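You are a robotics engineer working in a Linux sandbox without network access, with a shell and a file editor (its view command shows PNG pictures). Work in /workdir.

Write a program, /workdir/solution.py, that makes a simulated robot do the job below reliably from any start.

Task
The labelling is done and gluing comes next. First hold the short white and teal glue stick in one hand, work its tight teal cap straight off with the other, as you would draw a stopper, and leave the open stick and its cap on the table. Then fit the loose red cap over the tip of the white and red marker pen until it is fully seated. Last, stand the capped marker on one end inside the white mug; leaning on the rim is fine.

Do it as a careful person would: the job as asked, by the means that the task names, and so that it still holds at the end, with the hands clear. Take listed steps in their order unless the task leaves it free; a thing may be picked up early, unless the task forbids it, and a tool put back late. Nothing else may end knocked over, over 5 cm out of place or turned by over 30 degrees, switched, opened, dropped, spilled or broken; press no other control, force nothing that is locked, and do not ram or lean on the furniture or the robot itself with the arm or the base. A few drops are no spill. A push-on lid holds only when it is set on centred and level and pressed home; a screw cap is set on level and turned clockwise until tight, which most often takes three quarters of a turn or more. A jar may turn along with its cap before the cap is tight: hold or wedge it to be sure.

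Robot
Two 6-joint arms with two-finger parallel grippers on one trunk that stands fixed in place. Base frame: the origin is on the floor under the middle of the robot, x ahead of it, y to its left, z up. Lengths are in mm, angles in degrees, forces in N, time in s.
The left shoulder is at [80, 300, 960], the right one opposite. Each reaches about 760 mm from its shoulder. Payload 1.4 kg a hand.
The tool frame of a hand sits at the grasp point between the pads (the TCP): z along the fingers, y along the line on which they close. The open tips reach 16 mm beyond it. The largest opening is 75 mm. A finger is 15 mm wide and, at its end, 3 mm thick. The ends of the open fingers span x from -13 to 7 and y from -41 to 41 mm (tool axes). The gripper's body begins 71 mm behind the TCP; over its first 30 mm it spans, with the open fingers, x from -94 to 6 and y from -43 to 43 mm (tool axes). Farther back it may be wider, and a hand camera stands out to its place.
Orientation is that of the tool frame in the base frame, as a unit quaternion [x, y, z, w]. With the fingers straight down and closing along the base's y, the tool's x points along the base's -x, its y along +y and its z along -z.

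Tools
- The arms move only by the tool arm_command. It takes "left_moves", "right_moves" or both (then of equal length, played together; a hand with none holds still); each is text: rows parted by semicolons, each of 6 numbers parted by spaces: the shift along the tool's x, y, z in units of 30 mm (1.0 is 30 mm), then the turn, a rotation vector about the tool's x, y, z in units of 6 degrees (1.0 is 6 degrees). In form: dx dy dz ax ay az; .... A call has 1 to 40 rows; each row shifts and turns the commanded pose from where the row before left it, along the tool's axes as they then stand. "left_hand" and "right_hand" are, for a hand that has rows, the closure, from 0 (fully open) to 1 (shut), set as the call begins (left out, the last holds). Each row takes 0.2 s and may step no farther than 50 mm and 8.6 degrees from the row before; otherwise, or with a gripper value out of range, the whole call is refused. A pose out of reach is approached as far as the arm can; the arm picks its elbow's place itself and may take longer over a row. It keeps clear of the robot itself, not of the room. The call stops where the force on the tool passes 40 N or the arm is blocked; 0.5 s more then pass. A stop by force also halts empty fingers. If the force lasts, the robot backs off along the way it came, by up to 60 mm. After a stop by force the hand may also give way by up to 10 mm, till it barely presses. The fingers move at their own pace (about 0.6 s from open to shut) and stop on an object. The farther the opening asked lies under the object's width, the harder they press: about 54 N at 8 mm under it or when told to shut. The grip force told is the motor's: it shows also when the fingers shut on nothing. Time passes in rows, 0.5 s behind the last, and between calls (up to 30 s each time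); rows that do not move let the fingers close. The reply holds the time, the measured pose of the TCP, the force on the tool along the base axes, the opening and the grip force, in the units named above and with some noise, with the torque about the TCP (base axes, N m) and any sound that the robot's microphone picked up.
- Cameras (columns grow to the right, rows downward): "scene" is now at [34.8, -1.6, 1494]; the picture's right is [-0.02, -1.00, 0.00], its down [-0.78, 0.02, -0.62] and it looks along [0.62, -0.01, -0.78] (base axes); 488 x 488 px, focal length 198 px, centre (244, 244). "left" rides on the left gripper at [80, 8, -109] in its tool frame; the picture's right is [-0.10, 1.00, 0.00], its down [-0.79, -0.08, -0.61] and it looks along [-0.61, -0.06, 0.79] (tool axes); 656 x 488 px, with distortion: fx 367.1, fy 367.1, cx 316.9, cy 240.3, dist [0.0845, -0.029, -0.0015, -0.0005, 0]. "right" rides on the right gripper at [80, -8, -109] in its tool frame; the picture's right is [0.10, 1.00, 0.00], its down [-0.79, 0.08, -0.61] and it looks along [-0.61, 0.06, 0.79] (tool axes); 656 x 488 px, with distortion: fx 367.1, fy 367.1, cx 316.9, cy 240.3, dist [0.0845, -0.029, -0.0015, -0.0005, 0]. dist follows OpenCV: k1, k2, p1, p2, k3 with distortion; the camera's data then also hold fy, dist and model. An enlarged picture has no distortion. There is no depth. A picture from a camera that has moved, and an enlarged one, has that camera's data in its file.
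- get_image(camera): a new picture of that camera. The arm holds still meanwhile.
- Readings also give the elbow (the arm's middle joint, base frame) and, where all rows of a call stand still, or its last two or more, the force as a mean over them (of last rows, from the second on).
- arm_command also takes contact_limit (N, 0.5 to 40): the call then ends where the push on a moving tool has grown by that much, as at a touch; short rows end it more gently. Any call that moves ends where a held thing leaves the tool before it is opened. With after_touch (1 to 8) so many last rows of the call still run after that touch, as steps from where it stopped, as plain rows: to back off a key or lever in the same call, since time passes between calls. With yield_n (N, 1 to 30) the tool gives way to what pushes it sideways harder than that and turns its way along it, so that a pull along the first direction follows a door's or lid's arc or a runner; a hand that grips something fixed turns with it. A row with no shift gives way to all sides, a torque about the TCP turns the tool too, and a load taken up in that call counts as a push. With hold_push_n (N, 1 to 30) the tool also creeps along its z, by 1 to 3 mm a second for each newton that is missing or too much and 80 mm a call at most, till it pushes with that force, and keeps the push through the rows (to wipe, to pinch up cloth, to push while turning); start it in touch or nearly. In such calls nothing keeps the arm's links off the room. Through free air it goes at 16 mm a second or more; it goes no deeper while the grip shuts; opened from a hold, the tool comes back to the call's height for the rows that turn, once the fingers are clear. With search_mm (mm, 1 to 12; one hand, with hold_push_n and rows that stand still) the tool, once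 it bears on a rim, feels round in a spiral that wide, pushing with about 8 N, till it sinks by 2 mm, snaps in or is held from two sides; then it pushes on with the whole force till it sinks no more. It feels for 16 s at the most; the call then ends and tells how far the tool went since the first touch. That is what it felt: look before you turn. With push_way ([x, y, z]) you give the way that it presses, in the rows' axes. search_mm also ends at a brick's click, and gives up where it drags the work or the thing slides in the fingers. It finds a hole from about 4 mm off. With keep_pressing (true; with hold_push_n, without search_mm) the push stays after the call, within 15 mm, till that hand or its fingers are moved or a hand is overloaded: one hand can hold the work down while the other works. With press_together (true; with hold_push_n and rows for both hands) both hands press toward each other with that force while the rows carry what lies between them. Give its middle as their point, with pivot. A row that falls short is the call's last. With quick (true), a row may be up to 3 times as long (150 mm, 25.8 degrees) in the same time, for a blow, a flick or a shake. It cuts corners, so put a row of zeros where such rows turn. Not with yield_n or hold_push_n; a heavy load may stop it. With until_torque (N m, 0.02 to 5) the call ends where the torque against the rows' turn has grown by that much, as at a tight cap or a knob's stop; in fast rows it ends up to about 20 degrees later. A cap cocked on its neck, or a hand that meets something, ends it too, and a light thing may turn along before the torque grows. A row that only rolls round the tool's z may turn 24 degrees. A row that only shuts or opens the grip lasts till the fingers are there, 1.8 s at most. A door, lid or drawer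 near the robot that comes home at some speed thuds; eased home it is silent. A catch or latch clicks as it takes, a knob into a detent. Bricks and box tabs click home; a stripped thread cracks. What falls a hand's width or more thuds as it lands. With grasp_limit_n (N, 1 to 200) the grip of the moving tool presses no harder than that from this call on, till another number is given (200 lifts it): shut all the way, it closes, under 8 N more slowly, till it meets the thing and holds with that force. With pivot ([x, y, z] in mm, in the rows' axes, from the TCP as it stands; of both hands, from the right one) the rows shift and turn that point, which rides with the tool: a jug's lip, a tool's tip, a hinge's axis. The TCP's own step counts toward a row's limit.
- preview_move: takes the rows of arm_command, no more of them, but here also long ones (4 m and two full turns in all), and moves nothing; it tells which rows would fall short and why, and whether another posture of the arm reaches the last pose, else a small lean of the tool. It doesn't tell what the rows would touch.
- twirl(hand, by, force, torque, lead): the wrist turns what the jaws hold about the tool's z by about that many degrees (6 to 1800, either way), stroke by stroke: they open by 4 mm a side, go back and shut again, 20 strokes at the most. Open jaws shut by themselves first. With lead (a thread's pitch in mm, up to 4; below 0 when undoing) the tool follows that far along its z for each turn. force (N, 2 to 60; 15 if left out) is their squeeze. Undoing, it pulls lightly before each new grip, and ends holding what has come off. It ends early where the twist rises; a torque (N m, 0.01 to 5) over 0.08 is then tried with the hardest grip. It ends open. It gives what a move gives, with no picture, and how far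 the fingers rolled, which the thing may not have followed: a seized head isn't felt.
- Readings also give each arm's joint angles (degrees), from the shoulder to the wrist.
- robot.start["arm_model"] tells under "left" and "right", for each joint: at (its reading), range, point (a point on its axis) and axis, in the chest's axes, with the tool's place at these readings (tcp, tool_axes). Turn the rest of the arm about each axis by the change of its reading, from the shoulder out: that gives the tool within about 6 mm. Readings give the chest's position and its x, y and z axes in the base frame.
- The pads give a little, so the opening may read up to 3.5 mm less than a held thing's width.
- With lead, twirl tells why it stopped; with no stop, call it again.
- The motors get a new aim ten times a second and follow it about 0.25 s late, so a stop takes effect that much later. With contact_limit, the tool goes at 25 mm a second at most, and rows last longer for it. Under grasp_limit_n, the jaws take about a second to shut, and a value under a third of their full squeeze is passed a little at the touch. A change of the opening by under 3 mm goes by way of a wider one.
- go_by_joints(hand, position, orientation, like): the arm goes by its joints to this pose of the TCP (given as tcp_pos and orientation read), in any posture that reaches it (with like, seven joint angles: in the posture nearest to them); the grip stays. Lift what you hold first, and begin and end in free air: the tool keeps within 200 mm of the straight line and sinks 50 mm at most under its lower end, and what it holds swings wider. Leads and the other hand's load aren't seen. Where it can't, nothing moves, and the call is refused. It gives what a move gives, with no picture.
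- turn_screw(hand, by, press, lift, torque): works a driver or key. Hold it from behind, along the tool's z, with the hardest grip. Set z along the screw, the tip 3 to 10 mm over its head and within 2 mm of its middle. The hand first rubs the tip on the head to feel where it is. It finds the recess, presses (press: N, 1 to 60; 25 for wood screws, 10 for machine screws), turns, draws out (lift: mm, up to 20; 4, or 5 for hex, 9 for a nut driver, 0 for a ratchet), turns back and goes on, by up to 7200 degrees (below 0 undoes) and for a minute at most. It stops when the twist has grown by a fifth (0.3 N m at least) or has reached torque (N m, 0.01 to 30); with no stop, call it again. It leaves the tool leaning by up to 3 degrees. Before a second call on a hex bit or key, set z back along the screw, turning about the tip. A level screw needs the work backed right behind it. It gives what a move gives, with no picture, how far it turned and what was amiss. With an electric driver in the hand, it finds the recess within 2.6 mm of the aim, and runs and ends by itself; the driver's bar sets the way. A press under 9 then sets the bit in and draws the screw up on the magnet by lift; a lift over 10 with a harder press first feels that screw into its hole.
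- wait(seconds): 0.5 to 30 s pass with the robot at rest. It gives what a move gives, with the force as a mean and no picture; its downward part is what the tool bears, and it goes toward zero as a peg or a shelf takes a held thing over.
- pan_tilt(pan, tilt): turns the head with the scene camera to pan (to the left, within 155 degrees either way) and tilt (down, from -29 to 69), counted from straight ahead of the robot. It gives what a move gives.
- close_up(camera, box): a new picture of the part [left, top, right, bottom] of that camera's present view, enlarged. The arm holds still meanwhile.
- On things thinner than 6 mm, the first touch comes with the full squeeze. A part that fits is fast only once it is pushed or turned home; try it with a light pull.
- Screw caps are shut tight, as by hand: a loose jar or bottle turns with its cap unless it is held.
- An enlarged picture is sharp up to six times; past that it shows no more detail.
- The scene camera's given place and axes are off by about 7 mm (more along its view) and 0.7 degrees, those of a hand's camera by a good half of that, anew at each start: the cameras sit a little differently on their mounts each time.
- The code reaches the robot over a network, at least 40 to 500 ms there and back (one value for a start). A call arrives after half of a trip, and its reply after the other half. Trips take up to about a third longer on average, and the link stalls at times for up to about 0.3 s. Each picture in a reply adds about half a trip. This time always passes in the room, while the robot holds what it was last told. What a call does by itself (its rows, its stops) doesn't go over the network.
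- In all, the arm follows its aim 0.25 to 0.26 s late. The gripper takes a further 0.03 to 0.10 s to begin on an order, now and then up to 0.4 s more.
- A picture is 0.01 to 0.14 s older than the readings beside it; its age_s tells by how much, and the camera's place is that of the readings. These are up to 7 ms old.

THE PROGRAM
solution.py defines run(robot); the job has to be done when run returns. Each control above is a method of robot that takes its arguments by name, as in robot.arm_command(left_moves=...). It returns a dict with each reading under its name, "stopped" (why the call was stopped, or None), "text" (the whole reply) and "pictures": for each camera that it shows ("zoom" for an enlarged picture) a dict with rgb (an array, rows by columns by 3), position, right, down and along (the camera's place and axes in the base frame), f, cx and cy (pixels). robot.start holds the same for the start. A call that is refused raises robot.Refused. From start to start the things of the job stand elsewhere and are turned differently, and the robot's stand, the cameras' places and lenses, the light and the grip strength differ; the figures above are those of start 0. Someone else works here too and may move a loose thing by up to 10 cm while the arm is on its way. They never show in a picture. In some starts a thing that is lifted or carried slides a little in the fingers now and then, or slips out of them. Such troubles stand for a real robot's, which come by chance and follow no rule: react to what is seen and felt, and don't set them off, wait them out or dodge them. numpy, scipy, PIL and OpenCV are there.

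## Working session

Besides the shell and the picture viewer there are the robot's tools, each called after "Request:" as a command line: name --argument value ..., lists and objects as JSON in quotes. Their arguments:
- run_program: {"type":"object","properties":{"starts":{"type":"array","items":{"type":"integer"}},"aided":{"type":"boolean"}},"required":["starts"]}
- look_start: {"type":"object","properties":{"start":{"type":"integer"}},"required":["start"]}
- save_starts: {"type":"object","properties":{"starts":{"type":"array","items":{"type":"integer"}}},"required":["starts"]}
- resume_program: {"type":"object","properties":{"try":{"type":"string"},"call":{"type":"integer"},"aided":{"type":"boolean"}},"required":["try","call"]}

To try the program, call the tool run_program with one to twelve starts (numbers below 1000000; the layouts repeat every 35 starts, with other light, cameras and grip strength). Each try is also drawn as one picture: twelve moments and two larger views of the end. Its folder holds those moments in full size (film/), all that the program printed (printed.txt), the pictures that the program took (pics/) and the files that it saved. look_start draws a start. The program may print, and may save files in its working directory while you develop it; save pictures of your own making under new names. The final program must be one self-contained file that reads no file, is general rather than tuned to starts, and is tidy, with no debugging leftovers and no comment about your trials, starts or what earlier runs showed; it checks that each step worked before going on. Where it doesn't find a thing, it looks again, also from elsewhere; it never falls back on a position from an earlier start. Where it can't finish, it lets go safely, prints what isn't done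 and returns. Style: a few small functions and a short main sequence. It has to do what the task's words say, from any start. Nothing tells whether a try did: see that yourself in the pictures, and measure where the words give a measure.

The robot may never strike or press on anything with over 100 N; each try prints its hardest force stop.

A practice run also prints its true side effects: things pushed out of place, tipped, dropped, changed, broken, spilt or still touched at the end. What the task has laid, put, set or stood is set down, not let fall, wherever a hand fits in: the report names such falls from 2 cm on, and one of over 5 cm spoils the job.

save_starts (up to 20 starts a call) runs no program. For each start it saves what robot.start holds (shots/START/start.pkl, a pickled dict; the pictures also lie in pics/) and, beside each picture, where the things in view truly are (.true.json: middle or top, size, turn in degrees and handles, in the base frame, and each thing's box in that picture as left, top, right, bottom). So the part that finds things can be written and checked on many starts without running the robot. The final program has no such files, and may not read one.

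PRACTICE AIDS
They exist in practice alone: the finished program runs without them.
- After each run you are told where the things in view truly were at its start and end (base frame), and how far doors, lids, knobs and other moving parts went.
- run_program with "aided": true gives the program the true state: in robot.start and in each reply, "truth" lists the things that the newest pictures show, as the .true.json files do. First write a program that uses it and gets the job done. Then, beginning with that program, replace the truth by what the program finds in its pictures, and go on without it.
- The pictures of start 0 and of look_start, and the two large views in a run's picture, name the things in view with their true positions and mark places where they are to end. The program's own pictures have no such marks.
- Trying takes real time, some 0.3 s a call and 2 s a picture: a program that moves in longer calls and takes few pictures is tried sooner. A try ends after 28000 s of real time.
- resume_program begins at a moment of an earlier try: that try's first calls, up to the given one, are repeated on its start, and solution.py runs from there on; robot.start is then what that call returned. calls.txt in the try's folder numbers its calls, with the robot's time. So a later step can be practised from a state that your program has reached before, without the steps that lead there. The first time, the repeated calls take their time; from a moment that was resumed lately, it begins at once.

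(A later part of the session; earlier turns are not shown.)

Request:
run_program --starts '[159,160,161,162,163,164,165,166,167,168,169,170]'

```text
start 159: the program ran to its end; ended at 409 s after 274 calls; force stops 0; side effects: none; picture: runs/047_start159/film.png
truly, at the start (base frame, mm): glue stick middle [430.0, -41.0, 760.0], turned 0.0 degrees; marker pen middle [431.0, 103.0, 758.0], turned 0.0 degrees; mug middle [777.0, 167.0, 797.0], turned 61.0 degrees; glue stick cap middle [430.0, -74.0, 760.0], turned 0.0 degrees; marker pen cap middle [510.0, 90.0, 771.0], turned -90.0 degrees; left robot wheel middle [571.0, -494.0, 779.0], turned to -0.0 degrees (shut 0.0, open 360.0); cell tray middle [630.0, 410.0, 755.0], turned -90.0 degrees; rechargeable cell middle [647.0, 410.0, 760.0], turned -90.0 degrees; obstacle block middle [610.0, -102.0, 795.0], turned 0.0 degrees; wheeled robot middle [590.0, -547.0, 814.0], turned -140.0 degrees; rechargeable cell middle [681.0, 410.0, 760.0], turned 90.0 degrees; scale tare button middle [569.0, 560.0, 769.0], slid to -0.0 (shut 0.0, open 2.0); scale middle [655.0, 615.0, 759.0], turned -90.0 degrees; blue usb stick middle [749.0, -86.0, 754.0], turned -174.0 degrees; cell tester middle [818.0, 395.0, 764.0], turned -84.0 degrees
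truly, at the end (base frame, mm): glue stick middle [384.0, 80.0, 761.0], turned 2.0 degrees; marker pen middle [754.0, 156.0, 824.0], turned -93.0 degrees; mug middle [776.0, 167.0, 797.0], turned 61.0 degrees; rechargeable cell middle [579.0, 410.0, 760.0], turned -90.0 degrees; left robot wheel middle [571.0, -494.0, 779.0], turned to -0.0 degrees (shut 0.0, open 360.0); rechargeable cell middle [613.0, 410.0, 760.0], turned 90.0 degrees; wheeled robot middle [590.0, -547.0, 814.0], turned -140.0 degrees; cell tray middle [630.0, 410.0, 755.0], turned -90.0 degrees; rechargeable cell middle [647.0, 410.0, 760.0], turned -90.0 degrees; rechargeable cell middle [681.0, 410.0, 760.0], turned 90.0 degrees; obstacle block middle [610.0, -102.0, 795.0], turned 0.0 degrees; scale middle [655.0, 615.0, 759.0], turned -90.0 degrees; glue stick cap middle [445.0, -63.0, 760.0], turned -2.0 degrees; cell tester middle [818.0, 395.0, 764.0], turned -84.0 degrees; marker pen cap middle [780.0, 150.0, 779.0], turned 174.0 degrees
truly, parts that move: left robot wheel turns from 0 (shut) to 360 (open) degrees: -0 at the start, -0 to -0 on the way, -0 at the end; scale tare button slides from 0 (shut) to 2 (open) mm: -0 at the start, -0 to -0 on the way, -0 at the end; test button slides from 0 (shut) to 2 (open) mm: -0 at the start, -0 to -0 on the way, -0 at the end; cell tester bay spring contact slides from 0 (shut) to 4 (open) mm: -0 at the start, -0 to -0 on the way, -0 at the end; right charger bay spring contact slides from 0 (shut) to 4 (open) mm: -0 at the start, -0 to -0 on the way, -0 at the end; servo tester switch slides from 0 (shut) to 9 (open) mm: 0 at the start, 0 to 0 on the way, 0 at the end
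[274] Done.

start 160: the program ran to its end; ended at 350 s after 283 calls; force stops 0; side effects: none; picture: runs/047_start160/film.png
truly, at the start (base frame, mm): glue stick middle [380.0, -141.0, 760.0], turned 0.0 degrees; marker pen middle [381.0, 3.0, 758.0], turned 0.0 degrees; mug middle [709.0, -11.0, 797.0], turned 75.0 degrees; rechargeable cell middle [529.0, 310.0, 760.0], turned -90.0 degrees; rechargeable cell middle [563.0, 310.0, 760.0], turned 90.0 degrees; scale tare button middle [519.0, 460.0, 769.0], slid to -0.0 (shut 0.0, open 2.0); cell tray middle [580.0, 310.0, 755.0], turned -90.0 degrees; left robot wheel middle [520.0, -594.0, 779.0], turned to -0.0 degrees (shut 0.0, open 360.0); rechargeable cell middle [597.0, 310.0, 760.0], turned -90.0 degrees; wheeled robot middle [540.0, -647.0, 814.0], turned -140.0 degrees; glue stick cap middle [380.0, -174.0, 760.0], turned 0.0 degrees; rechargeable cell middle [631.0, 310.0, 760.0], turned 90.0 degrees; marker pen cap middle [460.0, -10.0, 771.0], turned -90.0 degrees; wire offcut middle [621.0, 400.0, 751.0], turned -70.0 degrees
truly, at the end (base frame, mm): glue stick middle [326.0, 79.0, 761.0], turned 179.0 degrees; marker pen middle [693.0, -23.0, 824.0], turned -65.0 degrees; mug middle [709.0, -11.0, 797.0], turned 76.0 degrees; rechargeable cell middle [529.0, 310.0, 760.0], turned -90.0 degrees; rechargeable cell middle [563.0, 310.0, 760.0], turned 90.0 degrees; cell tray middle [580.0, 310.0, 755.0], turned -90.0 degrees; rechargeable cell middle [597.0, 310.0, 760.0], turned -90.0 degrees; obstacle block middle [560.0, -202.0, 795.0], turned 0.0 degrees; scale middle [605.0, 515.0, 759.0], turned -90.0 degrees; rechargeable cell middle [631.0, 310.0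, 760.0], turned 90.0 degrees; glue stick cap middle [380.0, -139.0, 760.0], turned -4.0 degrees; wheeled robot middle [540.0, -647.0, 814.0], turned -140.0 degrees; blue usb stick middle [698.0, -186.0, 754.0], turned -174.0 degrees; cell tester middle [769.0, 295.0, 764.0], turned -84.0 degrees; cross screwdriver middle [815.0, 425.0, 765.0], turned -10.0 degrees; red usb stick middle [758.0, -181.0, 754.0], turned -174.0 degrees
truly, parts that move: scale tare button slides from 0 (shut) to 2 (open) mm: -0 at the start, -0 to -0 on the way, -0 at the end; left robot wheel turns from 0 (shut) to 360 (open) degrees: -0 at the start, -0 to -0 on the way, -0 at the end; robot power switch slides from 0 (shut) to 7 (open) mm: 7 at the start, 7 to 7 on the way, 7 at the end; cell tester bay spring contact slides from 0 (shut) to 4 (open) mm: -0 at the start, -0 to -0 on the way, -0 at the end; test button slides from 0 (shut) to 2 (open) mm: -0 at the start, -0 to -0 on the way, -0 at the end; right charger bay spring contact slides from 0 (shut) to 4 (open) mm: -0 at the start, -0 to -0 on the way, -0 at the end
[148] Trouble: the marker is not where it was
[283] Done.

start 161: the program ran to its end; ended at 394 s after 268 calls; force stops 0; side effects: none; picture: runs/047_start161/film.png
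truly, at the start (base frame, mm): glue stick middle [430.0, -41.0, 760.0], turned 0.0 degrees; marker pen middle [431.0, 103.0, 758.0], turned 0.0 degrees; mug middle [649.0, 162.0, 797.0], turned -137.0 degrees; glue stick cap middle [430.0, -74.0, 760.0], turned 0.0 degrees; left robot wheel middle [571.0, -494.0, 779.0], turned to -0.0 degrees (shut 0.0, open 360.0); obstacle block middle [610.0, -102.0, 795.0], turned 0.0 degrees; wheeled robot middle [590.0, -547.0, 814.0], turned -140.0 degrees; robot power switch middle [606.0, -557.0, 846.0], slid to 7.0 (shut 0.0, open 7.0); marker pen cap middle [510.0, 90.0, 771.0], turned -90.0 degrees; blue usb stick middle [749.0, -86.0, 754.0], turned -174.0 degrees
truly, at the end (base frame, mm): glue stick middle [387.0, 79.0, 760.0], turned 2.0 degrees; marker pen middle [681.0, 175.0, 830.0], turned -90.0 degrees; mug middle [649.0, 162.0, 797.0], turned -137.0 degrees; rechargeable cell middle [579.0, 410.0, 760.0], turned -90.0 degrees; left robot wheel middle [571.0, -494.0, 779.0], turned to -0.0 degrees (shut 0.0, open 360.0); rechargeable cell middle [613.0, 410.0, 760.0], turned 90.0 degrees; wheeled robot middle [590.0, -547.0, 814.0], turned -140.0 degrees; cell tray middle [630.0, 410.0, 755.0], turned -90.0 degrees; rechargeable cell middle [647.0, 410.0, 760.0], turned -90.0 degrees; rechargeable cell middle [681.0, 410.0, 760.0], turned 90.0 degrees; marker pen cap middle [681.0, 175.0, 778.0], turned 170.0 degrees; scale middle [655.0, 615.0, 759.0], turned -90.0 degrees; obstacle block middle [610.0, -102.0, 795.0], turned 0.0 degrees; glue stick cap middle [448.0, -61.0, 761.0], turned -4.0 degrees; test button middle [801.0, 381.0, 768.0], slid to -0.0 (shut 0.0, open 2.0); cell tester middle [818.0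, 395.0, 764.0], turned -84.0 degrees
truly, parts that move: left robot wheel turns from 0 (shut) to 360 (open) degrees: -0 at the start, -0 to -0 on the way, -0 at the end; robot power switch slides from 0 (shut) to 7 (open) mm: 7 at the start, 7 to 7 on the way, 7 at the end; scale tare button slides from 0 (shut) to 2 (open) mm: -0 at the start, -0 to -0 on the way, -0 at the end; test button slides from 0 (shut) to 2 (open) mm: -0 at the start, -0 to -0 on the way, -0 at the end; cell tester bay spring contact slides from 0 (shut) to 4 (open) mm: -0 at the start, -0 to -0 on the way, -0 at the end; right charger bay spring contact slides from 0 (shut) to 4 (open) mm: -0 at the start, -0 to -0 on the way, -0 at the end; left charger bay spring contact slides from 0 (shut) to 4 (open) mm: -0 at the start, -0 to -0 on the way, -0 at the end
[268] Done.

start 162: the program ran to its end; ended at 370 s after 250 calls; force stops 0; side effects: none; picture: runs/047_start162/film.png
truly, at the start (base frame, mm): glue stick middle [380.0, -91.0, 760.0], turned 0.0 degrees; marker pen middle [381.0, 53.0, 758.0], turned 0.0 degrees; mug middle [611.0, 76.0, 797.0], turned -88.0 degrees; glue stick cap middle [380.0, -124.0, 760.0], turned 0.0 degrees; obstacle block middle [560.0, -152.0, 795.0], turned 0.0 degrees; left robot wheel middle [521.0, -544.0, 779.0], turned to -0.0 degrees (shut 0.0, open 360.0); wheeled robot middle [540.0, -597.0, 814.0], turned -140.0 degrees; marker pen cap middle [460.0, 40.0, 771.0], turned -90.0 degrees; blue usb stick middle [699.0, -136.0, 754.0], turned -174.0 degrees; red usb stick middle [759.0, -131.0, 754.0], turned -174.0 degrees
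truly, at the end (base frame, mm): glue stick middle [318.0, 98.0, 760.0], turned -1.0 degrees; marker pen middle [619.0, 89.0, 830.0], turned -102.0 degrees; mug middle [611.0, 76.0, 797.0], turned -88.0 degrees; rechargeable cell middle [529.0, 360.0, 760.0], turned -90.0 degrees; rechargeable cell middle [563.0, 360.0, 760.0], turned 90.0 degrees; cell tray middle [580.0, 360.0, 755.0], turned -90.0 degrees; left robot wheel middle [521.0, -544.0, 779.0], turned to -0.0 degrees (shut 0.0, open 360.0); rechargeable cell middle [597.0, 360.0, 760.0], turned -90.0 degrees; wheeled robot middle [540.0, -597.0, 814.0], turned -140.0 degrees; scale middle [605.0, 565.0, 759.0], turned -90.0 degrees; obstacle block middle [560.0, -152.0, 795.0], turned 0.0 degrees; glue stick cap middle [381.0, -99.0, 760.0], turned 1.0 degrees; cell tester middle [768.0, 345.0, 764.0], turned -84.0 degrees; marker pen cap middle [619.0, 89.0, 778.0], turned 163.0 degrees; blue usb stick middle [699.0, -136.0, 754.0], turned -174.0 degrees; cross screwdriver middle [815.0, 475.0, 765.0], turned -10.0 degrees
truly, parts that move: left robot wheel turns from 0 (shut) to 360 (open) degrees: -0 at the start, -0 to -0 on the way, -0 at the end; scale tare button slides from 0 (shut) to 2 (open) mm: -0 at the start, -0 to -0 on the way, -0 at the end; cell tester bay spring contact slides from 0 (shut) to 4 (open) mm: -0 at the start, -0 to -0 on the way, -0 at the end; test button slides from 0 (shut) to 2 (open) mm: -0 at the start, -0 to -0 on the way, -0 at the end; right charger bay spring contact slides from 0 (shut) to 4 (open) mm: -0 at the start, -0 to -0 on the way, -0 at the end; left charger bay spring contact slides from 0 (shut) to 4 (open) mm: -0 at the start, -0 to -0 on the way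, -0 at the end
[250] Done.

start 163: the program ran to its end; ended at 385 s after 276 calls; force stops 0; side effects: none; picture: runs/047_start163/film.png
truly, at the start (base frame, mm): glue stick middle [430.0, 9.0, 760.0], turned 0.0 degrees; marker pen middle [431.0, 153.0, 758.0], turned 0.0 degrees; mug middle [757.0, 157.0, 797.0], turned 9.0 degrees; left robot wheel middle [571.0, -444.0, 779.0], turned to -0.0 degrees (shut 0.0, open 360.0); wheeled robot middle [590.0, -497.0, 814.0], turned -140.0 degrees; glue stick cap middle [430.0, -24.0, 760.0], turned 0.0 degrees; robot power switch middle [606.0, -507.0, 846.0], slid to 7.0 (shut 0.0, open 7.0); obstacle block middle [610.0, -52.0, 795.0], turned 0.0 degrees; marker pen cap middle [510.0, 140.0, 771.0], turned -90.0 degrees
truly, at the end (base frame, mm): glue stick middle [361.0, 85.0, 761.0], turned 0.0 degrees; marker pen middle [726.0, 158.0, 824.0], turned -64.0 degrees; mug middle [756.0, 158.0, 797.0], turned 10.0 degrees; left robot wheel middle [571.0, -444.0, 779.0], turned to -0.0 degrees (shut 0.0, open 360.0); wheeled robot middle [590.0, -497.0, 814.0], turned -140.0 degrees; rechargeable cell middle [579.0, 460.0, 760.0], turned -90.0 degrees; rechargeable cell middle [613.0, 460.0, 760.0], turned 90.0 degrees; cell tray middle [630.0, 460.0, 755.0], turned -90.0 degrees; rechargeable cell middle [647.0, 460.0, 760.0], turned -90.0 degrees; rechargeable cell middle [681.0, 460.0, 760.0], turned 90.0 degrees; glue stick cap middle [421.0, -56.0, 761.0], turned 0.0 degrees; scale middle [655.0, 665.0, 759.0], turned -90.0 degrees; obstacle block middle [610.0, -52.0, 795.0], turned 0.0 degrees; marker pen cap middle [752.0, 154.0, 779.0], turned 171.0 degrees; cell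 tester middle [818.0, 445.0, 764.0], turned -84.0 degrees; trackpad middle [844.0, -496.0, 762.0], slid to -0.0 (shut 0.0, open 1.0)
truly, parts that move: left robot wheel turns from 0 (shut) to 360 (open) degrees: -0 at the start, -0 to -0 on the way, -0 at the end; robot power switch slides from 0 (shut) to 7 (open) mm: 7 at the start, 7 to 7 on the way, 7 at the end; cell tester bay spring contact slides from 0 (shut) to 4 (open) mm: -0 at the start, -0 to -0 on the way, -0 at the end; test button slides from 0 (shut) to 2 (open) mm: -0 at the start, -0 to -0 on the way, -0 at the end; scale tare button slides from 0 (shut) to 2 (open) mm: -0 at the start, -0 to -0 on the way, -0 at the end; servo arm turns from -95 (shut) to 95 (open) degrees: 0 at the start, 0 to 0 on the way, 0 at the end; trackpad slides from 0 (shut) to 1 (open) mm: -0 at the start, -0 to -0 on the way, -0 at the end
[151] Trouble: the marker is not where it was
[276] Done.

start 164: the program ran to its end; ended at 304 s after 239 calls; force stops 0; side effects: none; picture: runs/047_start164/film.png
truly, at the start (base frame, mm): glue stick middle [380.0, -41.0, 760.0], turned 0.0 degrees; marker pen middle [381.0, 103.0, 758.0], turned 0.0 degrees; mug middle [729.0, 100.0, 797.0], turned -25.0 degrees; left robot wheel middle [521.0, -494.0, 779.0], turned to -0.0 degrees (shut 0.0, open 360.0); glue stick cap middle [380.0, -74.0, 760.0], turned 0.0 degrees; obstacle block middle [560.0, -102.0, 795.0], turned 0.0 degrees; wheeled robot middle [540.0, -547.0, 814.0], turned -140.0 degrees; marker pen cap middle [460.0, 90.0, 771.0], turned -90.0 degrees; blue usb stick middle [699.0, -86.0, 754.0], turned -174.0 degrees; red usb stick middle [759.0, -81.0, 754.0], turned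 -174.0 degrees
truly, at the end (base frame, mm): glue stick middle [307.0, 100.0, 761.0], turned 2.0 degrees; marker pen middle [702.0, 115.0, 823.0], turned -90.0 degrees; mug middle [729.0, 102.0, 797.0], turned -24.0 degrees; rechargeable cell middle [529.0, 410.0, 760.0], turned -90.0 degrees; left robot wheel middle [521.0, -494.0, 779.0], turned to -0.0 degrees (shut 0.0, open 360.0); rechargeable cell middle [563.0, 410.0, 760.0], turned 90.0 degrees; wheeled robot middle [540.0, -547.0, 814.0], turned -140.0 degrees; cell tray middle [580.0, 410.0, 755.0], turned -90.0 degrees; rechargeable cell middle [597.0, 410.0, 760.0], turned -90.0 degrees; rechargeable cell middle [631.0, 410.0, 760.0], turned 90.0 degrees; scale middle [605.0, 615.0, 759.0], turned -90.0 degrees; obstacle block middle [560.0, -102.0, 795.0], turned 0.0 degrees; glue stick cap middle [385.0, -78.0, 760.0], turned -1.0 degrees; cell tester middle [768.0, 395.0, 764.0], turned -84.0 degrees; cross screwdriver middle [815.0, 525.0, 765.0], turned -10.0 degrees; trackpad middle [794.0, -546.0, 762.0], slid to -0.0 (shut 0.0, open 1.0)
truly, parts that move: left robot wheel turns from 0 (shut) to 360 (open) degrees: -0 at the start, -0 to -0 on the way, -0 at the end; scale tare button slides from 0 (shut) to 2 (open) mm: -0 at the start, -0 to -0 on the way, -0 at the end; cell tester bay spring contact slides from 0 (shut) to 4 (open) mm: -0 at the start, -0 to -0 on the way, -0 at the end; test button slides from 0 (shut) to 2 (open) mm: -0 at the start, -0 to -0 on the way, -0 at the end; trackpad slides from 0 (shut) to 1 (open) mm: -0 at the start, -0 to -0 on the way, -0 at the end
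[239] Done.

start 165: the program ran to its end; ended at 343 s after 269 calls; force stops 0; side effects: none; picture: runs/047_start165/film.png
truly, at the start (base frame, mm): glue stick middle [480.0, -141.0, 760.0], turned 0.0 degrees; marker pen middle [481.0, 3.0, 758.0], turned 0.0 degrees; mug middle [739.0, -36.0, 797.0], turned -101.0 degrees; rechargeable cell middle [629.0, 310.0, 760.0], turned -90.0 degrees; rechargeable cell middle [663.0, 310.0, 760.0], turned 90.0 degrees
truly, at the end (base frame, mm): glue stick middle [393.0, 63.0, 761.0], turned -2.0 degrees; marker pen middle [729.0, -15.0, 823.0], turned -113.0 degrees; mug middle [737.0, -36.0, 797.0], turned -103.0 degrees; rechargeable cell middle [629.0, 310.0, 760.0], turned -90.0 degrees; glue stick cap middle [484.0, -161.0, 760.0], turned -1.0 degrees; rechargeable cell middle [663.0, 310.0, 760.0], turned 90.0 degrees; cell tray middle [680.0, 310.0, 755.0], turned -90.0 degrees; left robot wheel middle [620.0, -594.0, 779.0], turned to -0.0 degrees (shut 0.0, open 360.0); rechargeable cell middle [697.0, 310.0, 760.0], turned -90.0 degrees; obstacle block middle [660.0, -202.0, 795.0], turned 0.0 degrees; scale middle [705.0, 515.0, 759.0], turned -90.0 degrees; rechargeable cell middle [731.0, 310.0, 760.0], turned 90.0 degrees; wheeled robot middle [640.0, -647.0, 814.0], turned -140.0 degrees; blue usb stick middle [798.0, -186.0, 754.0], turned -174.0 degrees
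truly, parts that move: left robot wheel turns from 0 (shut) to 360 (open) degrees: -0 at the start, -0 to -0 on the way, -0 at the end; scale tare button slides from 0 (shut) to 2 (open) mm: -0 at the start, -0 to -0 on the way, -0 at the end; test button slides from 0 (shut) to 2 (open) mm: -0 at the start, -0 to -0 on the way, -0 at the end
[151] Trouble: the marker is not where it was
[269] Done.

start 166: the program ran to its end; ended at 439 s after 345 calls; force stops 0; side effects: none; picture: runs/047_start166/film.png
truly, at the start (base frame, mm): glue stick middle [480.0, -91.0, 760.0], turned 0.0 degrees; marker pen middle [481.0, 53.0, 758.0], turned 0.0 degrees; mug middle [691.0, 97.0, 797.0], turned 62.0 degrees; glue stick cap middle [480.0, -124.0, 760.0], turned 0.0 degrees; rechargeable cell middle [629.0, 360.0, 760.0], turned -90.0 degrees; rechargeable cell middle [663.0, 360.0, 760.0], turned 90.0 degrees; obstacle block middle [660.0, -152.0, 795.0], turned 0.0 degrees; cell tray middle [680.0, 360.0, 755.0], turned -90.0 degrees; marker pen cap middle [560.0, 40.0, 771.0], turned -90.0 degrees; rechargeable cell middle [697.0, 360.0, 760.0], turned -90.0 degrees; left robot wheel middle [621.0, -544.0, 779.0], turned to -0.0 degrees (shut 0.0, open 360.0); wheeled robot middle [640.0, -597.0, 814.0], turned -140.0 degrees; scale middle [705.0, 565.0, 759.0], turned -90.0 degrees
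truly, at the end (base frame, mm): glue stick middle [410.0, 58.0, 761.0], turned -177.0 degrees; marker pen middle [683.0, 76.0, 830.0], turned 37.0 degrees; mug middle [691.0, 97.0, 797.0], turned 62.0 degrees; rechargeable cell middle [629.0, 360.0, 760.0], turned -90.0 degrees; rechargeable cell middle [663.0, 360.0, 760.0], turned 90.0 degrees; left robot wheel middle [621.0, -544.0, 779.0], turned to -0.0 degrees (shut 0.0, open 360.0); cell tray middle [680.0, 360.0, 755.0], turned -90.0 degrees; rechargeable cell middle [697.0, 360.0, 760.0], turned -90.0 degrees; wheeled robot middle [640.0, -597.0, 814.0], turned -140.0 degrees; rechargeable cell middle [731.0, 360.0, 760.0], turned 90.0 degrees; obstacle block middle [660.0, -152.0, 795.0], turned 0.0 degrees; scale middle [705.0, 565.0, 759.0], turned -90.0 degrees; marker pen cap middle [683.0, 76.0, 778.0], turned 157.0 degrees
truly, parts that move: left robot wheel turns from 0 (shut) to 360 (open) degrees: -0 at the start, -0 to -0 on the way, -0 at the end; scale tare button slides from 0 (shut) to 2 (open) mm: -0 at the start, -0 to -0 on the way, -0 at the end; test button slides from 0 (shut) to 2 (open) mm: -0 at the start, -0 to -0 on the way, -0 at the end
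[156] Trouble: the marker is not where it was
[345] Done.

start 167: the program ran to its end; ended at 367 s after 267 calls; force stops 0; side effects: none; picture: runs/047_start167/film.png
truly, at the start (base frame, mm): glue stick middle [430.0, 9.0, 760.0], turned 0.0 degrees; marker pen middle [431.0, 153.0, 758.0], turned 0.0 degrees; mug middle [748.0, 219.0, 797.0], turned 160.0 degrees; marker pen cap middle [510.0, 140.0, 771.0], turned -90.0 degrees; wheeled robot middle [590.0, -497.0, 814.0], turned -140.0 degrees; robot power switch middle [606.0, -507.0, 846.0], slid to 7.0 (shut 0.0, open 7.0); glue stick cap middle [430.0, -24.0, 760.0], turned 0.0 degrees; cell tray middle [630.0, 460.0, 755.0], turned -90.0 degrees; obstacle block middle [610.0, -52.0, 795.0], turned 0.0 degrees
truly, at the end (base frame, mm): glue stick middle [363.0, 82.0, 761.0], turned 2.0 degrees; marker pen middle [747.0, 217.0, 827.0], turned -86.0 degrees; mug middle [748.0, 219.0, 797.0], turned 160.0 degrees; left robot wheel middle [571.0, -444.0, 779.0], turned to -0.0 degrees (shut 0.0, open 360.0); wheeled robot middle [590.0, -497.0, 814.0], turned -140.0 degrees; rechargeable cell middle [579.0, 460.0, 760.0], turned -90.0 degrees; rechargeable cell middle [613.0, 460.0, 760.0], turned 90.0 degrees; cell tray middle [630.0, 460.0, 755.0], turned -90.0 degrees; rechargeable cell middle [681.0, 460.0, 760.0], turned 90.0 degrees; glue stick cap middle [447.0, -60.0, 760.0], turned 0.0 degrees; scale middle [655.0, 665.0, 759.0], turned -90.0 degrees; obstacle block middle [610.0, -52.0, 795.0], turned 0.0 degrees; marker pen cap middle [766.0, 212.0, 779.0], turned -178.0 degrees; cell tester middle [818.0, 445.0, 764.0], turned -84.0 degrees; trackpad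 middle [844.0, -496.0, 762.0], slid to -0.0 (shut 0.0, open 1.0)
truly, parts that move: robot power switch slides from 0 (shut) to 7 (open) mm: 7 at the start, 7 to 7 on the way, 7 at the end; left robot wheel turns from 0 (shut) to 360 (open) degrees: -0 at the start, -0 to -0 on the way, -0 at the end; cell tester bay spring contact slides from 0 (shut) to 4 (open) mm: -0 at the start, -0 to -0 on the way, -0 at the end; test button slides from 0 (shut) to 2 (open) mm: -0 at the start, -0 to -0 on the way, -0 at the end; scale tare button slides from 0 (shut) to 2 (open) mm: -0 at the start, -0 to -0 on the way, -0 at the end; servo arm turns from -95 (shut) to 95 (open) degrees: 0 at the start, 0 to 0 on the way, 0 at the end; right charger bay spring contact slides from 0 (shut) to 4 (open) mm: -0 at the start, -0 to -0 on the way, -0 at the end; left charger bay spring contact slides from 0 (shut) to 4 (open) mm: -0 at the start, -0 to -0 on the way, -0 at the end
[267] Done.

start 168: the program ran to its end; ended at 357 s after 255 calls; force stops 0; side effects: none; picture: runs/047_start168/film.png
truly, at the start (base frame, mm): glue stick middle [480.0, -191.0, 760.0], turned 0.0 degrees; marker pen middle [481.0, -47.0, 758.0], turned 0.0 degrees; mug middle [694.0, -3.0, 797.0], turned 139.0 degrees; scale tare button middle [619.0, 410.0, 769.0], slid to -0.0 (shut 0.0, open 2.0); rechargeable cell middle [629.0, 260.0, 760.0], turned -90.0 degrees
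truly, at the end (base frame, mm): glue stick middle [420.0, 44.0, 760.0], turned 0.0 degrees; marker pen middle [693.0, -9.0, 825.0], turned -106.0 degrees; mug middle [694.0, -3.0, 797.0], turned 138.0 degrees; glue stick cap middle [483.0, -199.0, 761.0], turned 2.0 degrees; rechargeable cell middle [629.0, 260.0, 760.0], turned -90.0 degrees; obstacle block middle [660.0, -252.0, 795.0], turned 0.0 degrees; rechargeable cell middle [663.0, 260.0, 760.0], turned 90.0 degrees; scale middle [705.0, 465.0, 759.0], turned -90.0 degrees; cell tray middle [680.0, 260.0, 755.0], turned -90.0 degrees; rechargeable cell middle [697.0, 260.0, 760.0], turned -90.0 degrees; left robot wheel middle [620.0, -644.0, 779.0], turned to -0.0 degrees (shut 0.0, open 360.0); rechargeable cell middle [731.0, 260.0, 760.0], turned 90.0 degrees; wheeled robot middle [640.0, -697.0, 814.0], turned -140.0 degrees; blue usb stick middle [798.0, -236.0, 754.0], turned -174.0 degrees
truly, parts that move: scale tare button slides from 0 (shut) to 2 (open) mm: -0 at the start, -0 to -0 on the way, -0 at the end; left robot wheel turns from 0 (shut) to 360 (open) degrees: -0 at the start, -0 to -0 on the way, -0 at the end; robot power switch slides from 0 (shut) to 7 (open) mm: 7 at the start, 7 to 7 on the way, 7 at the end; test button slides from 0 (shut) to 2 (open) mm: -0 at the start, -0 to -0 on the way, -0 at the end; cell tester bay spring contact slides from 0 (shut) to 4 (open) mm: -0 at the start, -0 to -0 on the way, -0 at the end
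[255] Done.

start 169: the program ran to its end; ended at 410 s after 294 calls; force stops 0; side effects: none; picture: runs/047_start169/film.png
truly, at the start (base frame, mm): glue stick middle [480.0, -191.0, 760.0], turned 0.0 degrees; marker pen middle [481.0, -47.0, 758.0], turned 0.0 degrees; mug middle [775.0, -47.0, 797.0], turned -72.0 degrees; rechargeable cell middle [629.0, 260.0, 760.0], turned -90.0 degrees
truly, at the end (base frame, mm): glue stick middle [420.0, 37.0, 761.0], turned -3.0 degrees; marker pen middle [763.0, -18.0, 823.0], turned -149.0 degrees; mug middle [775.0, -46.0, 797.0], turned -71.0 degrees; glue stick cap middle [482.0, -177.0, 760.0], turned -1.0 degrees; rechargeable cell middle [629.0, 260.0, 760.0], turned -90.0 degrees; obstacle block middle [660.0, -252.0, 795.0], turned 0.0 degrees; rechargeable cell middle [663.0, 260.0, 760.0], turned 90.0 degrees; scale middle [705.0, 465.0, 759.0], turned -90.0 degrees; cell tray middle [680.0, 260.0, 755.0], turned -90.0 degrees; rechargeable cell middle [697.0, 260.0, 760.0], turned -90.0 degrees; left robot wheel middle [620.0, -644.0, 779.0], turned to -0.0 degrees (shut 0.0, open 360.0); rechargeable cell middle [731.0, 260.0, 760.0], turned 90.0 degrees; wheeled robot middle [640.0, -697.0, 814.0], turned -140.0 degrees; blue usb stick middle [798.0, -236.0, 754.0], turned -174.0 degrees
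truly, parts that move: left robot wheel turns from 0 (shut) to 360 (open) degrees: -0 at the start, -0 to -0 on the way, -0 at the end; scale tare button slides from 0 (shut) to 2 (open) mm: -0 at the start, -0 to -0 on the way, -0 at the end; test button slides from 0 (shut) to 2 (open) mm: -0 at the start, -0 to -0 on the way, -0 at the end; cell tester bay spring contact slides from 0 (shut) to 4 (open) mm: -0 at the start, -0 to -0 on the way, -0 at the end
[155] Trouble: the marker is not where it was
[294] Done.

start 170: the program ran to its end; ended at 347 s after 271 calls; force stops 0; side effects: none; picture: runs/047_start170/film.png
truly, at the start (base frame, mm): glue stick middle [480.0, -141.0, 760.0], turned 0.0 degrees; marker pen middle [481.0, 3.0, 758.0], turned 0.0 degrees; mug middle [746.0, 49.0, 797.0], turned 38.0 degrees; glue stick cap middle [480.0, -174.0, 760.0], turned 0.0 degrees; rechargeable cell middle [629.0, 310.0, 760.0], turned -90.0 degrees; rechargeable cell middle [663.0, 310.0, 760.0], turned 90.0 degrees; obstacle block middle [660.0, -202.0, 795.0], turned 0.0 degrees; cell tray middle [680.0, 310.0, 755.0], turned -90.0 degrees; rechargeable cell middle [697.0, 310.0, 760.0], turned -90.0 degrees; marker pen cap middle [560.0, -10.0, 771.0], turned -90.0 degrees; rechargeable cell middle [731.0, 310.0, 760.0], turned 90.0 degrees; left robot wheel middle [621.0, -594.0, 779.0], turned to -0.0 degrees (shut 0.0, open 360.0); scale middle [705.0, 515.0, 759.0], turned -90.0 degrees; wheeled robot middle [640.0, -647.0, 814.0], turned -140.0 degrees; blue usb stick middle [799.0, -186.0, 754.0], turned -174.0 degrees
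truly, at the end (base frame, mm): glue stick middle [423.0, 54.0, 760.0], turned -5.0 degrees; marker pen middle [718.0, 41.0, 824.0], turned -120.0 degrees; mug middle [746.0, 49.0, 797.0], turned 38.0 degrees; rechargeable cell middle [629.0, 310.0, 760.0], turned -90.0 degrees; rechargeable cell middle [663.0, 310.0, 760.0], turned 90.0 degrees; glue stick cap middle [484.0, -160.0, 760.0], turned -3.0 degrees; cell tray middle [680.0, 310.0, 755.0], turned -90.0 degrees; left robot wheel middle [621.0, -594.0, 779.0], turned to -0.0 degrees (shut 0.0, open 360.0); rechargeable cell middle [697.0, 310.0, 760.0], turned -90.0 degrees; obstacle block middle [660.0, -202.0, 795.0], turned 0.0 degrees; scale middle [705.0, 515.0, 759.0], turned -90.0 degrees; wheeled robot middle [640.0, -647.0, 814.0], turned -140.0 degrees; rechargeable cell middle [731.0, 310.0, 760.0], turned 90.0 degrees
truly, parts that move: left robot wheel turns from 0 (shut) to 360 (open) degrees: -0 at the start, -0 to -0 on the way, -0 at the end; scale tare button slides from 0 (shut) to 2 (open) mm: -0 at the start, -0 to -0 on the way, -0 at the end; test button slides from 0 (shut) to 2 (open) mm: -0 at the start, -0 to -0 on the way, -0 at the end
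[271] Done.
```

```bash
cd /workdir && ls && export PYTHONPATH=$PYTHONPATH:dev && ls runs | tail -15 && cat runs/047_start166/printed.txt | head -50 && wc -l src/*.py
```

```text
build.sh
dev
pics
runs
shots
solution.py
src
src_018
src_023
src_029
src_030
src_033
src_034
src_040
src_041
src_047
start0
trace.txt
v
045_start151
045_start155
046_start155
047_start159
047_start160
047_start161
047_start162
047_start163
047_start164
047_start165
047_start166
047_start167
047_start168
047_start169
047_start170
[156] Trouble: the marker is not where it was
[345] Done.
  159 src/a_geo.py
  232 src/b_vis.py
  144 src/c_hand.py
  253 src/d_bench.py
  266 src/e_job.py
 1054 total
```

```bash
cd /workdir && ls runs/047_start166 | head; cat src/e_job.py
```

```text
calls.txt
film
film.png
log.pkl
pics
printed.txt
solution.py
states.pkl
trace.txt
# ---------------------------------------------------------------- working with both hands

def meeting_poses(bench, axis, facing, left_pose):
    """Where the hands work face to face, with room to adjust and nothing of the work's colour behind it in the view.

    The right hand holds its rod along `axis` with the fingers toward `facing`; left_pose(rod) places the left one."""
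    left, right = bench.hands
    shape, window = right.load.shape, np.mgrid[-35:60 + 10 * bench.retries:5, -70:120:5, 0:1].T[0]
    options = []
    for x, y in product(range(350, 520, 20), range(-230, -140, 20)):
        rod = Rod(shape, np.array([x, y, WORK_HEIGHT]), axis)
        poses = {right: right.placing(rod, facing), left: left_pose(rod)}
        nearby = [(hand.side, poses[hand].moved(WORK_LINE * hand.side * back, spin * 8))
                  for hand, back, spin in product(poses, (-20, 55), (X, -X, Z, -Z))]
        ease = min(min(reach_margin(side, pose), (bench.clearance(pose) - 40) / 3, 8) for side, pose in nearby)
        behind = sample(bench.overview.masks[shape.colour], bench.overview.project(rod.end + window)).mean()
        options.append((ease - 400 * behind - abs(x - 470) / 100, poses))
    return max(options, key=lambda option: option[0])[1]


def strain(lined_up, way, sound, steps):
    """Press the hands together (or pull them apart) ever harder, keeping them in line.

    Tells whether the parts gave way, with the sound or by a long way."""
    start = {hand: hand.pose.p for hand in lined_up}
    for _ in range(steps):
        given = sum(hand.side * way @ (start[hand] - hand.pose.p) for hand in lined_up)
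        if given > 45 or any(sound in hand.heard for hand in lined_up):
            return True
        drift = across(sum(hand.pose.p - pose.p for hand, pose in lined_up.items()) / 2, way)
        if not move({hand: hand.aim.moved(-3 * hand.side * way - drift, 1.3 * turn_between(hand.pose.R, pose.R))
                     for hand, pose in lined_up.items()}, 3):
            break
    return False


def open_glue(bench):
    left, right = bench.hands
    fetch(bench, GLUE)

    def body(glue):
        return glue.reversed()._replace(shape=OPEN_GLUE)

    def on_body(glue):
        return end_grasp(body(glue), LEFT_FACING)

    poses = meeting_poses(bench, turn(X * 8) @ WORK_LINE, RIGHT_FACING, on_body)
    travel({right: poses[right], left: poses[left].moved(WORK_LINE * 120 - LEFT_FACING * 75)})
    right.check_load()
    grasp = on_body(right.held)
    left.go(grasp.moved(-LEFT_FACING * 75), 20)
    close_in(left, right.held, grasp, -LEFT_FACING, 75)
    left.heard = right.heard = ""
    if not strain({hand: hand.pose for hand in bench.hands}, -right.held.axis, "pop", 33):
        raise Trouble("the glue cap did not come off")
    left.load, right.load = body(left.load), right.load._replace(shape=GLUE_CAP)


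def put_away_glue(bench):
    """Set both parts of the glue stick down; one that has slipped out of the fingers is picked up for that."""
    for shape in (OPEN_GLUE, GLUE_CAP):
        if shape not in bench.laid | {hand.load.shape for hand in bench.hands if hand.load}:
            shift_elsewhere(bench, bench.find(shape))
    empty_hands(bench)


def misfit(bench):
    """How the marker's neck lies to the cap's mouth, from two cameras: offset, turn and gap."""
    views = bench.right.look(), bench.zoom(bench.right.held.at(60), 120)
    cap = bench.right.held
    sides, offsets, kinks, gaps = zip(*(joint(view, cap) for view in views))
    offset, kink = (np.linalg.solve([*sides, cap.axis], [*values, 0]) for values in (offsets, kinks))
    return offset, np.degrees(np.cross(cap.axis, kink)), gaps[1]


def wobble(bench, gap):
    """Push the cap lightly against the marker's neck while both hands sway about the joint, so that the two centre."""
    left, right = bench.hands
    axis, neck, mouth = right.held.axis, left.held.at(NECK), right.held.at(right.load.length + gap)
    ramps = (0, gap + 9, gap + 12, gap + 17, gap + 22), (0, 0, 6, 6, 0), (0, 0, 1, 6, 0)
    paths = {left: [], right: []}
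    for row in range(1, 40):
        push, tilt, aside = (np.interp(row, (0, 3, 9, 27, 39), ramp) for ramp in ramps)
        around = turn(axis * 36 * row)
        paths[left].append(left.aim.moved(0, -around @ Z * tilt, neck - left.pose.p))
        paths[right].append(right.aim.moved(axis * push - around @ X * aside, around @ Z * tilt, mouth - right.pose.p))
    play(paths)


def enter_neck(bench):
    """Guide the cap over the nib and on to the marker's neck."""
    (left, right), near = bench.hands, False
    for _ in range(20):
        offset, spin, gap = misfit(bench)
        if left.held.axis @ right.held.axis > -0.85 or gap < -12 and not near:
            raise Trouble("the cap and the marker's tip do not come into line")
        if gap < NIB and norm(offset) > 7:  # The nib has passed beside the mouth.
            right.go(right.aim.moved(right.held.axis * (gap - NIB - 12)), 5)
            continue
        if gap < -12:
            return
        near = gap < NIB
        if not near and norm(spin) > 8:
            spin /= 2
            left.go(left.aim.moved(0, -spin, left.held.at(NECK) - left.pose.p))
        axis, mouth = turn(spin) @ right.held.axis, right.held.at(right.load.length + max(gap, 0))
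        if not near and max(norm(offset), norm(spin)) > 3:
            right.steer(mouth, offset + axis * (gap - NIB - 6), spin)
        elif gap > 5 or gap > -5 and (norm(offset) > 2.5 or norm(spin) > 4):
            right.steer(mouth, offset + axis * (gap - 2), spin)
        else:
            wobble(bench, gap)
    raise Trouble("the cap does not go over the marker's neck")


def cap_marker(bench):
    left, right = bench.hands
    fetch(bench, RED_CAP)
    fetch(bench, MARKER)
    if not right.load:
        fetch(bench, RED_CAP)

    def facing_cap(cap, gap=0):
        return left.placing(Rod(MARKER, cap.at(cap.length + gap + NECK), -cap.axis), LEFT_FACING)

    poses = meeting_poses(bench, WORK_LINE, -Z, facing_cap)
    travel({hand: pose.moved(WORK_LINE * hand.side * 55) for hand, pose in poses.items()})
    for hand in bench.hands:
        hand.check_load()
    left.go(facing_cap(right.held, 48), 10)
    press_cap_on(bench)


def press_cap_on(bench):
    left, right = bench.hands
    left.heard = right.heard = ""
    enter_neck(bench)
    left.read(bench.robot.wait(seconds=0.5))
    lined_up = {hand: hand.pose for hand in bench.hands}
    strain(lined_up, right.held.axis, "snap", 20)
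    move({hand: Pose(hand.pose.p, pose.R) for hand, pose in lined_up.items()}, 5)
    if "snap" not in right.heard or misfit(bench)[2] > -15:
        raise Trouble("the red cap did not snap home")
    left.load = left.load._replace(shape=CAPPED_MARKER)
    right.release()
    right.go(right.aim.moved(-right.pose.R[:, 2] * 70), 12)


# ---------------------------------------------------------------- the mug

def over_mug(hand, rim, margin):
    """The most upright pose that holds the marker, cap down, over the mug and from which it can be lowered in."""
    options = []
    for lean, yaw in product(range(0, 30, 3), (0, -15, 15)):
        facing = turn(Z * yaw) @ hand.outward(rim)
        axis = unit(facing * np.tan(np.radians(lean)) - Z)
        pose = hand.placing(Rod(CAPPED_MARKER, rim + Z * 40 - axis * hand.load.length, axis), facing)
        inside = pose.moved(across(axis, Z) * MUG_DEPTH / 2 - Z * (MUG_DEPTH + 40))
        options.append((min(reach_margin(hand.side, pose), reach_margin(hand.side, inside), margin), pose))
    return max(options, key=lambda option: option[0])[1]


def aim_at_mug(bench, hand, rim):
    """Hold the marker over the mug. Returns the rim as seen then, and how far the tip is from where the arm puts it."""
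    error = 0 * Z
    for _ in range(2):
        pose = over_mug(hand, rim - error, 5 + 2 * bench.retries)
        hand.go(hand.aim.moved(Z * max(pose.p[2] - hand.aim.p[2], 0)))
        hand.go(pose)
        hand.check_load()
        view = bench.zoom(rim + Z * 50, 140)
        rim, marker = mug_rim(view, rim, 15), spot(view, hand.held, within=60, least=0.5 - 0.05 * bench.retries)
        if rim is None or not marker:
            raise Trouble("the marker does not show over the mug")
        error = marker.tip - hand.held.tip
    return rim, error


def lower_into_mug(bench, hand, rim, error):
    """Lead the marker's tip through the middle of the rim and down on to the mug's floor."""
    for step in count():
        tip = hand.held.tip + error
        depth = rim[2] - tip[2]
        if depth > MUG_DEPTH - 32:
            break
        if step > 25 or hand.pose.p[2] - hand.aim.p[2] > 32:
            raise Trouble("the marker does not go down into the mug")
        miss = across(rim + hand.held.axis * max(depth, 0) * 0.8 - tip, Z)
        hand.go(hand.aim.moved(0.8 * miss - Z * 12 * (depth > 0 or norm(miss) < 6)), 6)
    hand.lower(12)
    seen = mug_rim(bench.zoom(rim, 200), rim, 110)
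    if seen is not None and norm(seen - rim) > 30:
        raise Trouble("the mug is not where it was")


def stand_in_mug(bench):
    hand = bench.left
    fetch(bench, CAPPED_MARKER)
    rim = bench.find_mug()
    hand.check_load()
    lower_into_mug(bench, hand, *aim_at_mug(bench, hand, rim))
    hand.release()
    hand.go(hand.aim.moved(-hand.pose.R[:, 2] * 100), 10)
    rim = bench.find_mug()
    view = bench.zoom(rim + Z * 50, 140)
    ends = [view.at_height(patch, TABLE + 135) - rim for patch in view.patches("red")]
    if not any(norm(end[:, :2], axis=1).max() < 85 for end in ends):
        raise Trouble("the marker does not show in the mug")


# ---------------------------------------------------------------- the job

STEPS = (("get the hands ready", Bench.prepare),
         ("open the glue stick", open_glue),
         ("leave the glue stick and its cap on the table", put_away_glue),
         ("cap the marker", cap_marker),
         ("stand the marker in the mug", stand_in_mug))


def recover(bench):
    """After trouble: end any strain, open the hands that hold nothing of their own, and draw them apart."""
    left, right = bench.hands
    reply = bench.robot.wait(seconds=1)
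    for hand in bench.hands:
        hand.read(reply)
    move({hand: hand.pose for hand in bench.hands}, 5)
    for hand in bench.hands:
        if not hand.load or abs(hand.gap - 2 * hand.load.radius) > 4:
            hand.release()
    if left.load and right.load and left.load.shape is right.load.shape:
        left.release()
    if norm(left.pose.p - right.pose.p) < 180:
        left.heard = right.heard = ""
        strain({hand: hand.pose for hand in bench.hands}, -WORK_LINE, "pop", 33)
        move({hand: hand.pose.moved(WORK_LINE * hand.side * 20) for hand in bench.hands}, 5)


def works(bench, step):
    try:
        step(bench)
    except (Trouble, bench.robot.Refused) as trouble:
        print("Trouble:", trouble)
        return False
    return True


def attempt(bench, step, tries=7):
    """Try a step until it works. After every third failure the things are put down, to be taken afresh."""
    for retries in range(tries):
        bench.retries = retries
        if works(bench, step):
            return True
        works(bench, recover)
        if retries % 3 == 2:
            works(bench, empty_hands)
    return False


def run(robot):
    bench = Bench(robot)
    for index, (_, step) in enumerate(STEPS):
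        if not attempt(bench, step):
            attempt(bench, empty_hands)
            print("Not done:", "; ".join(words for words, _ in STEPS[index:]))
            return
    print("Done.")
```

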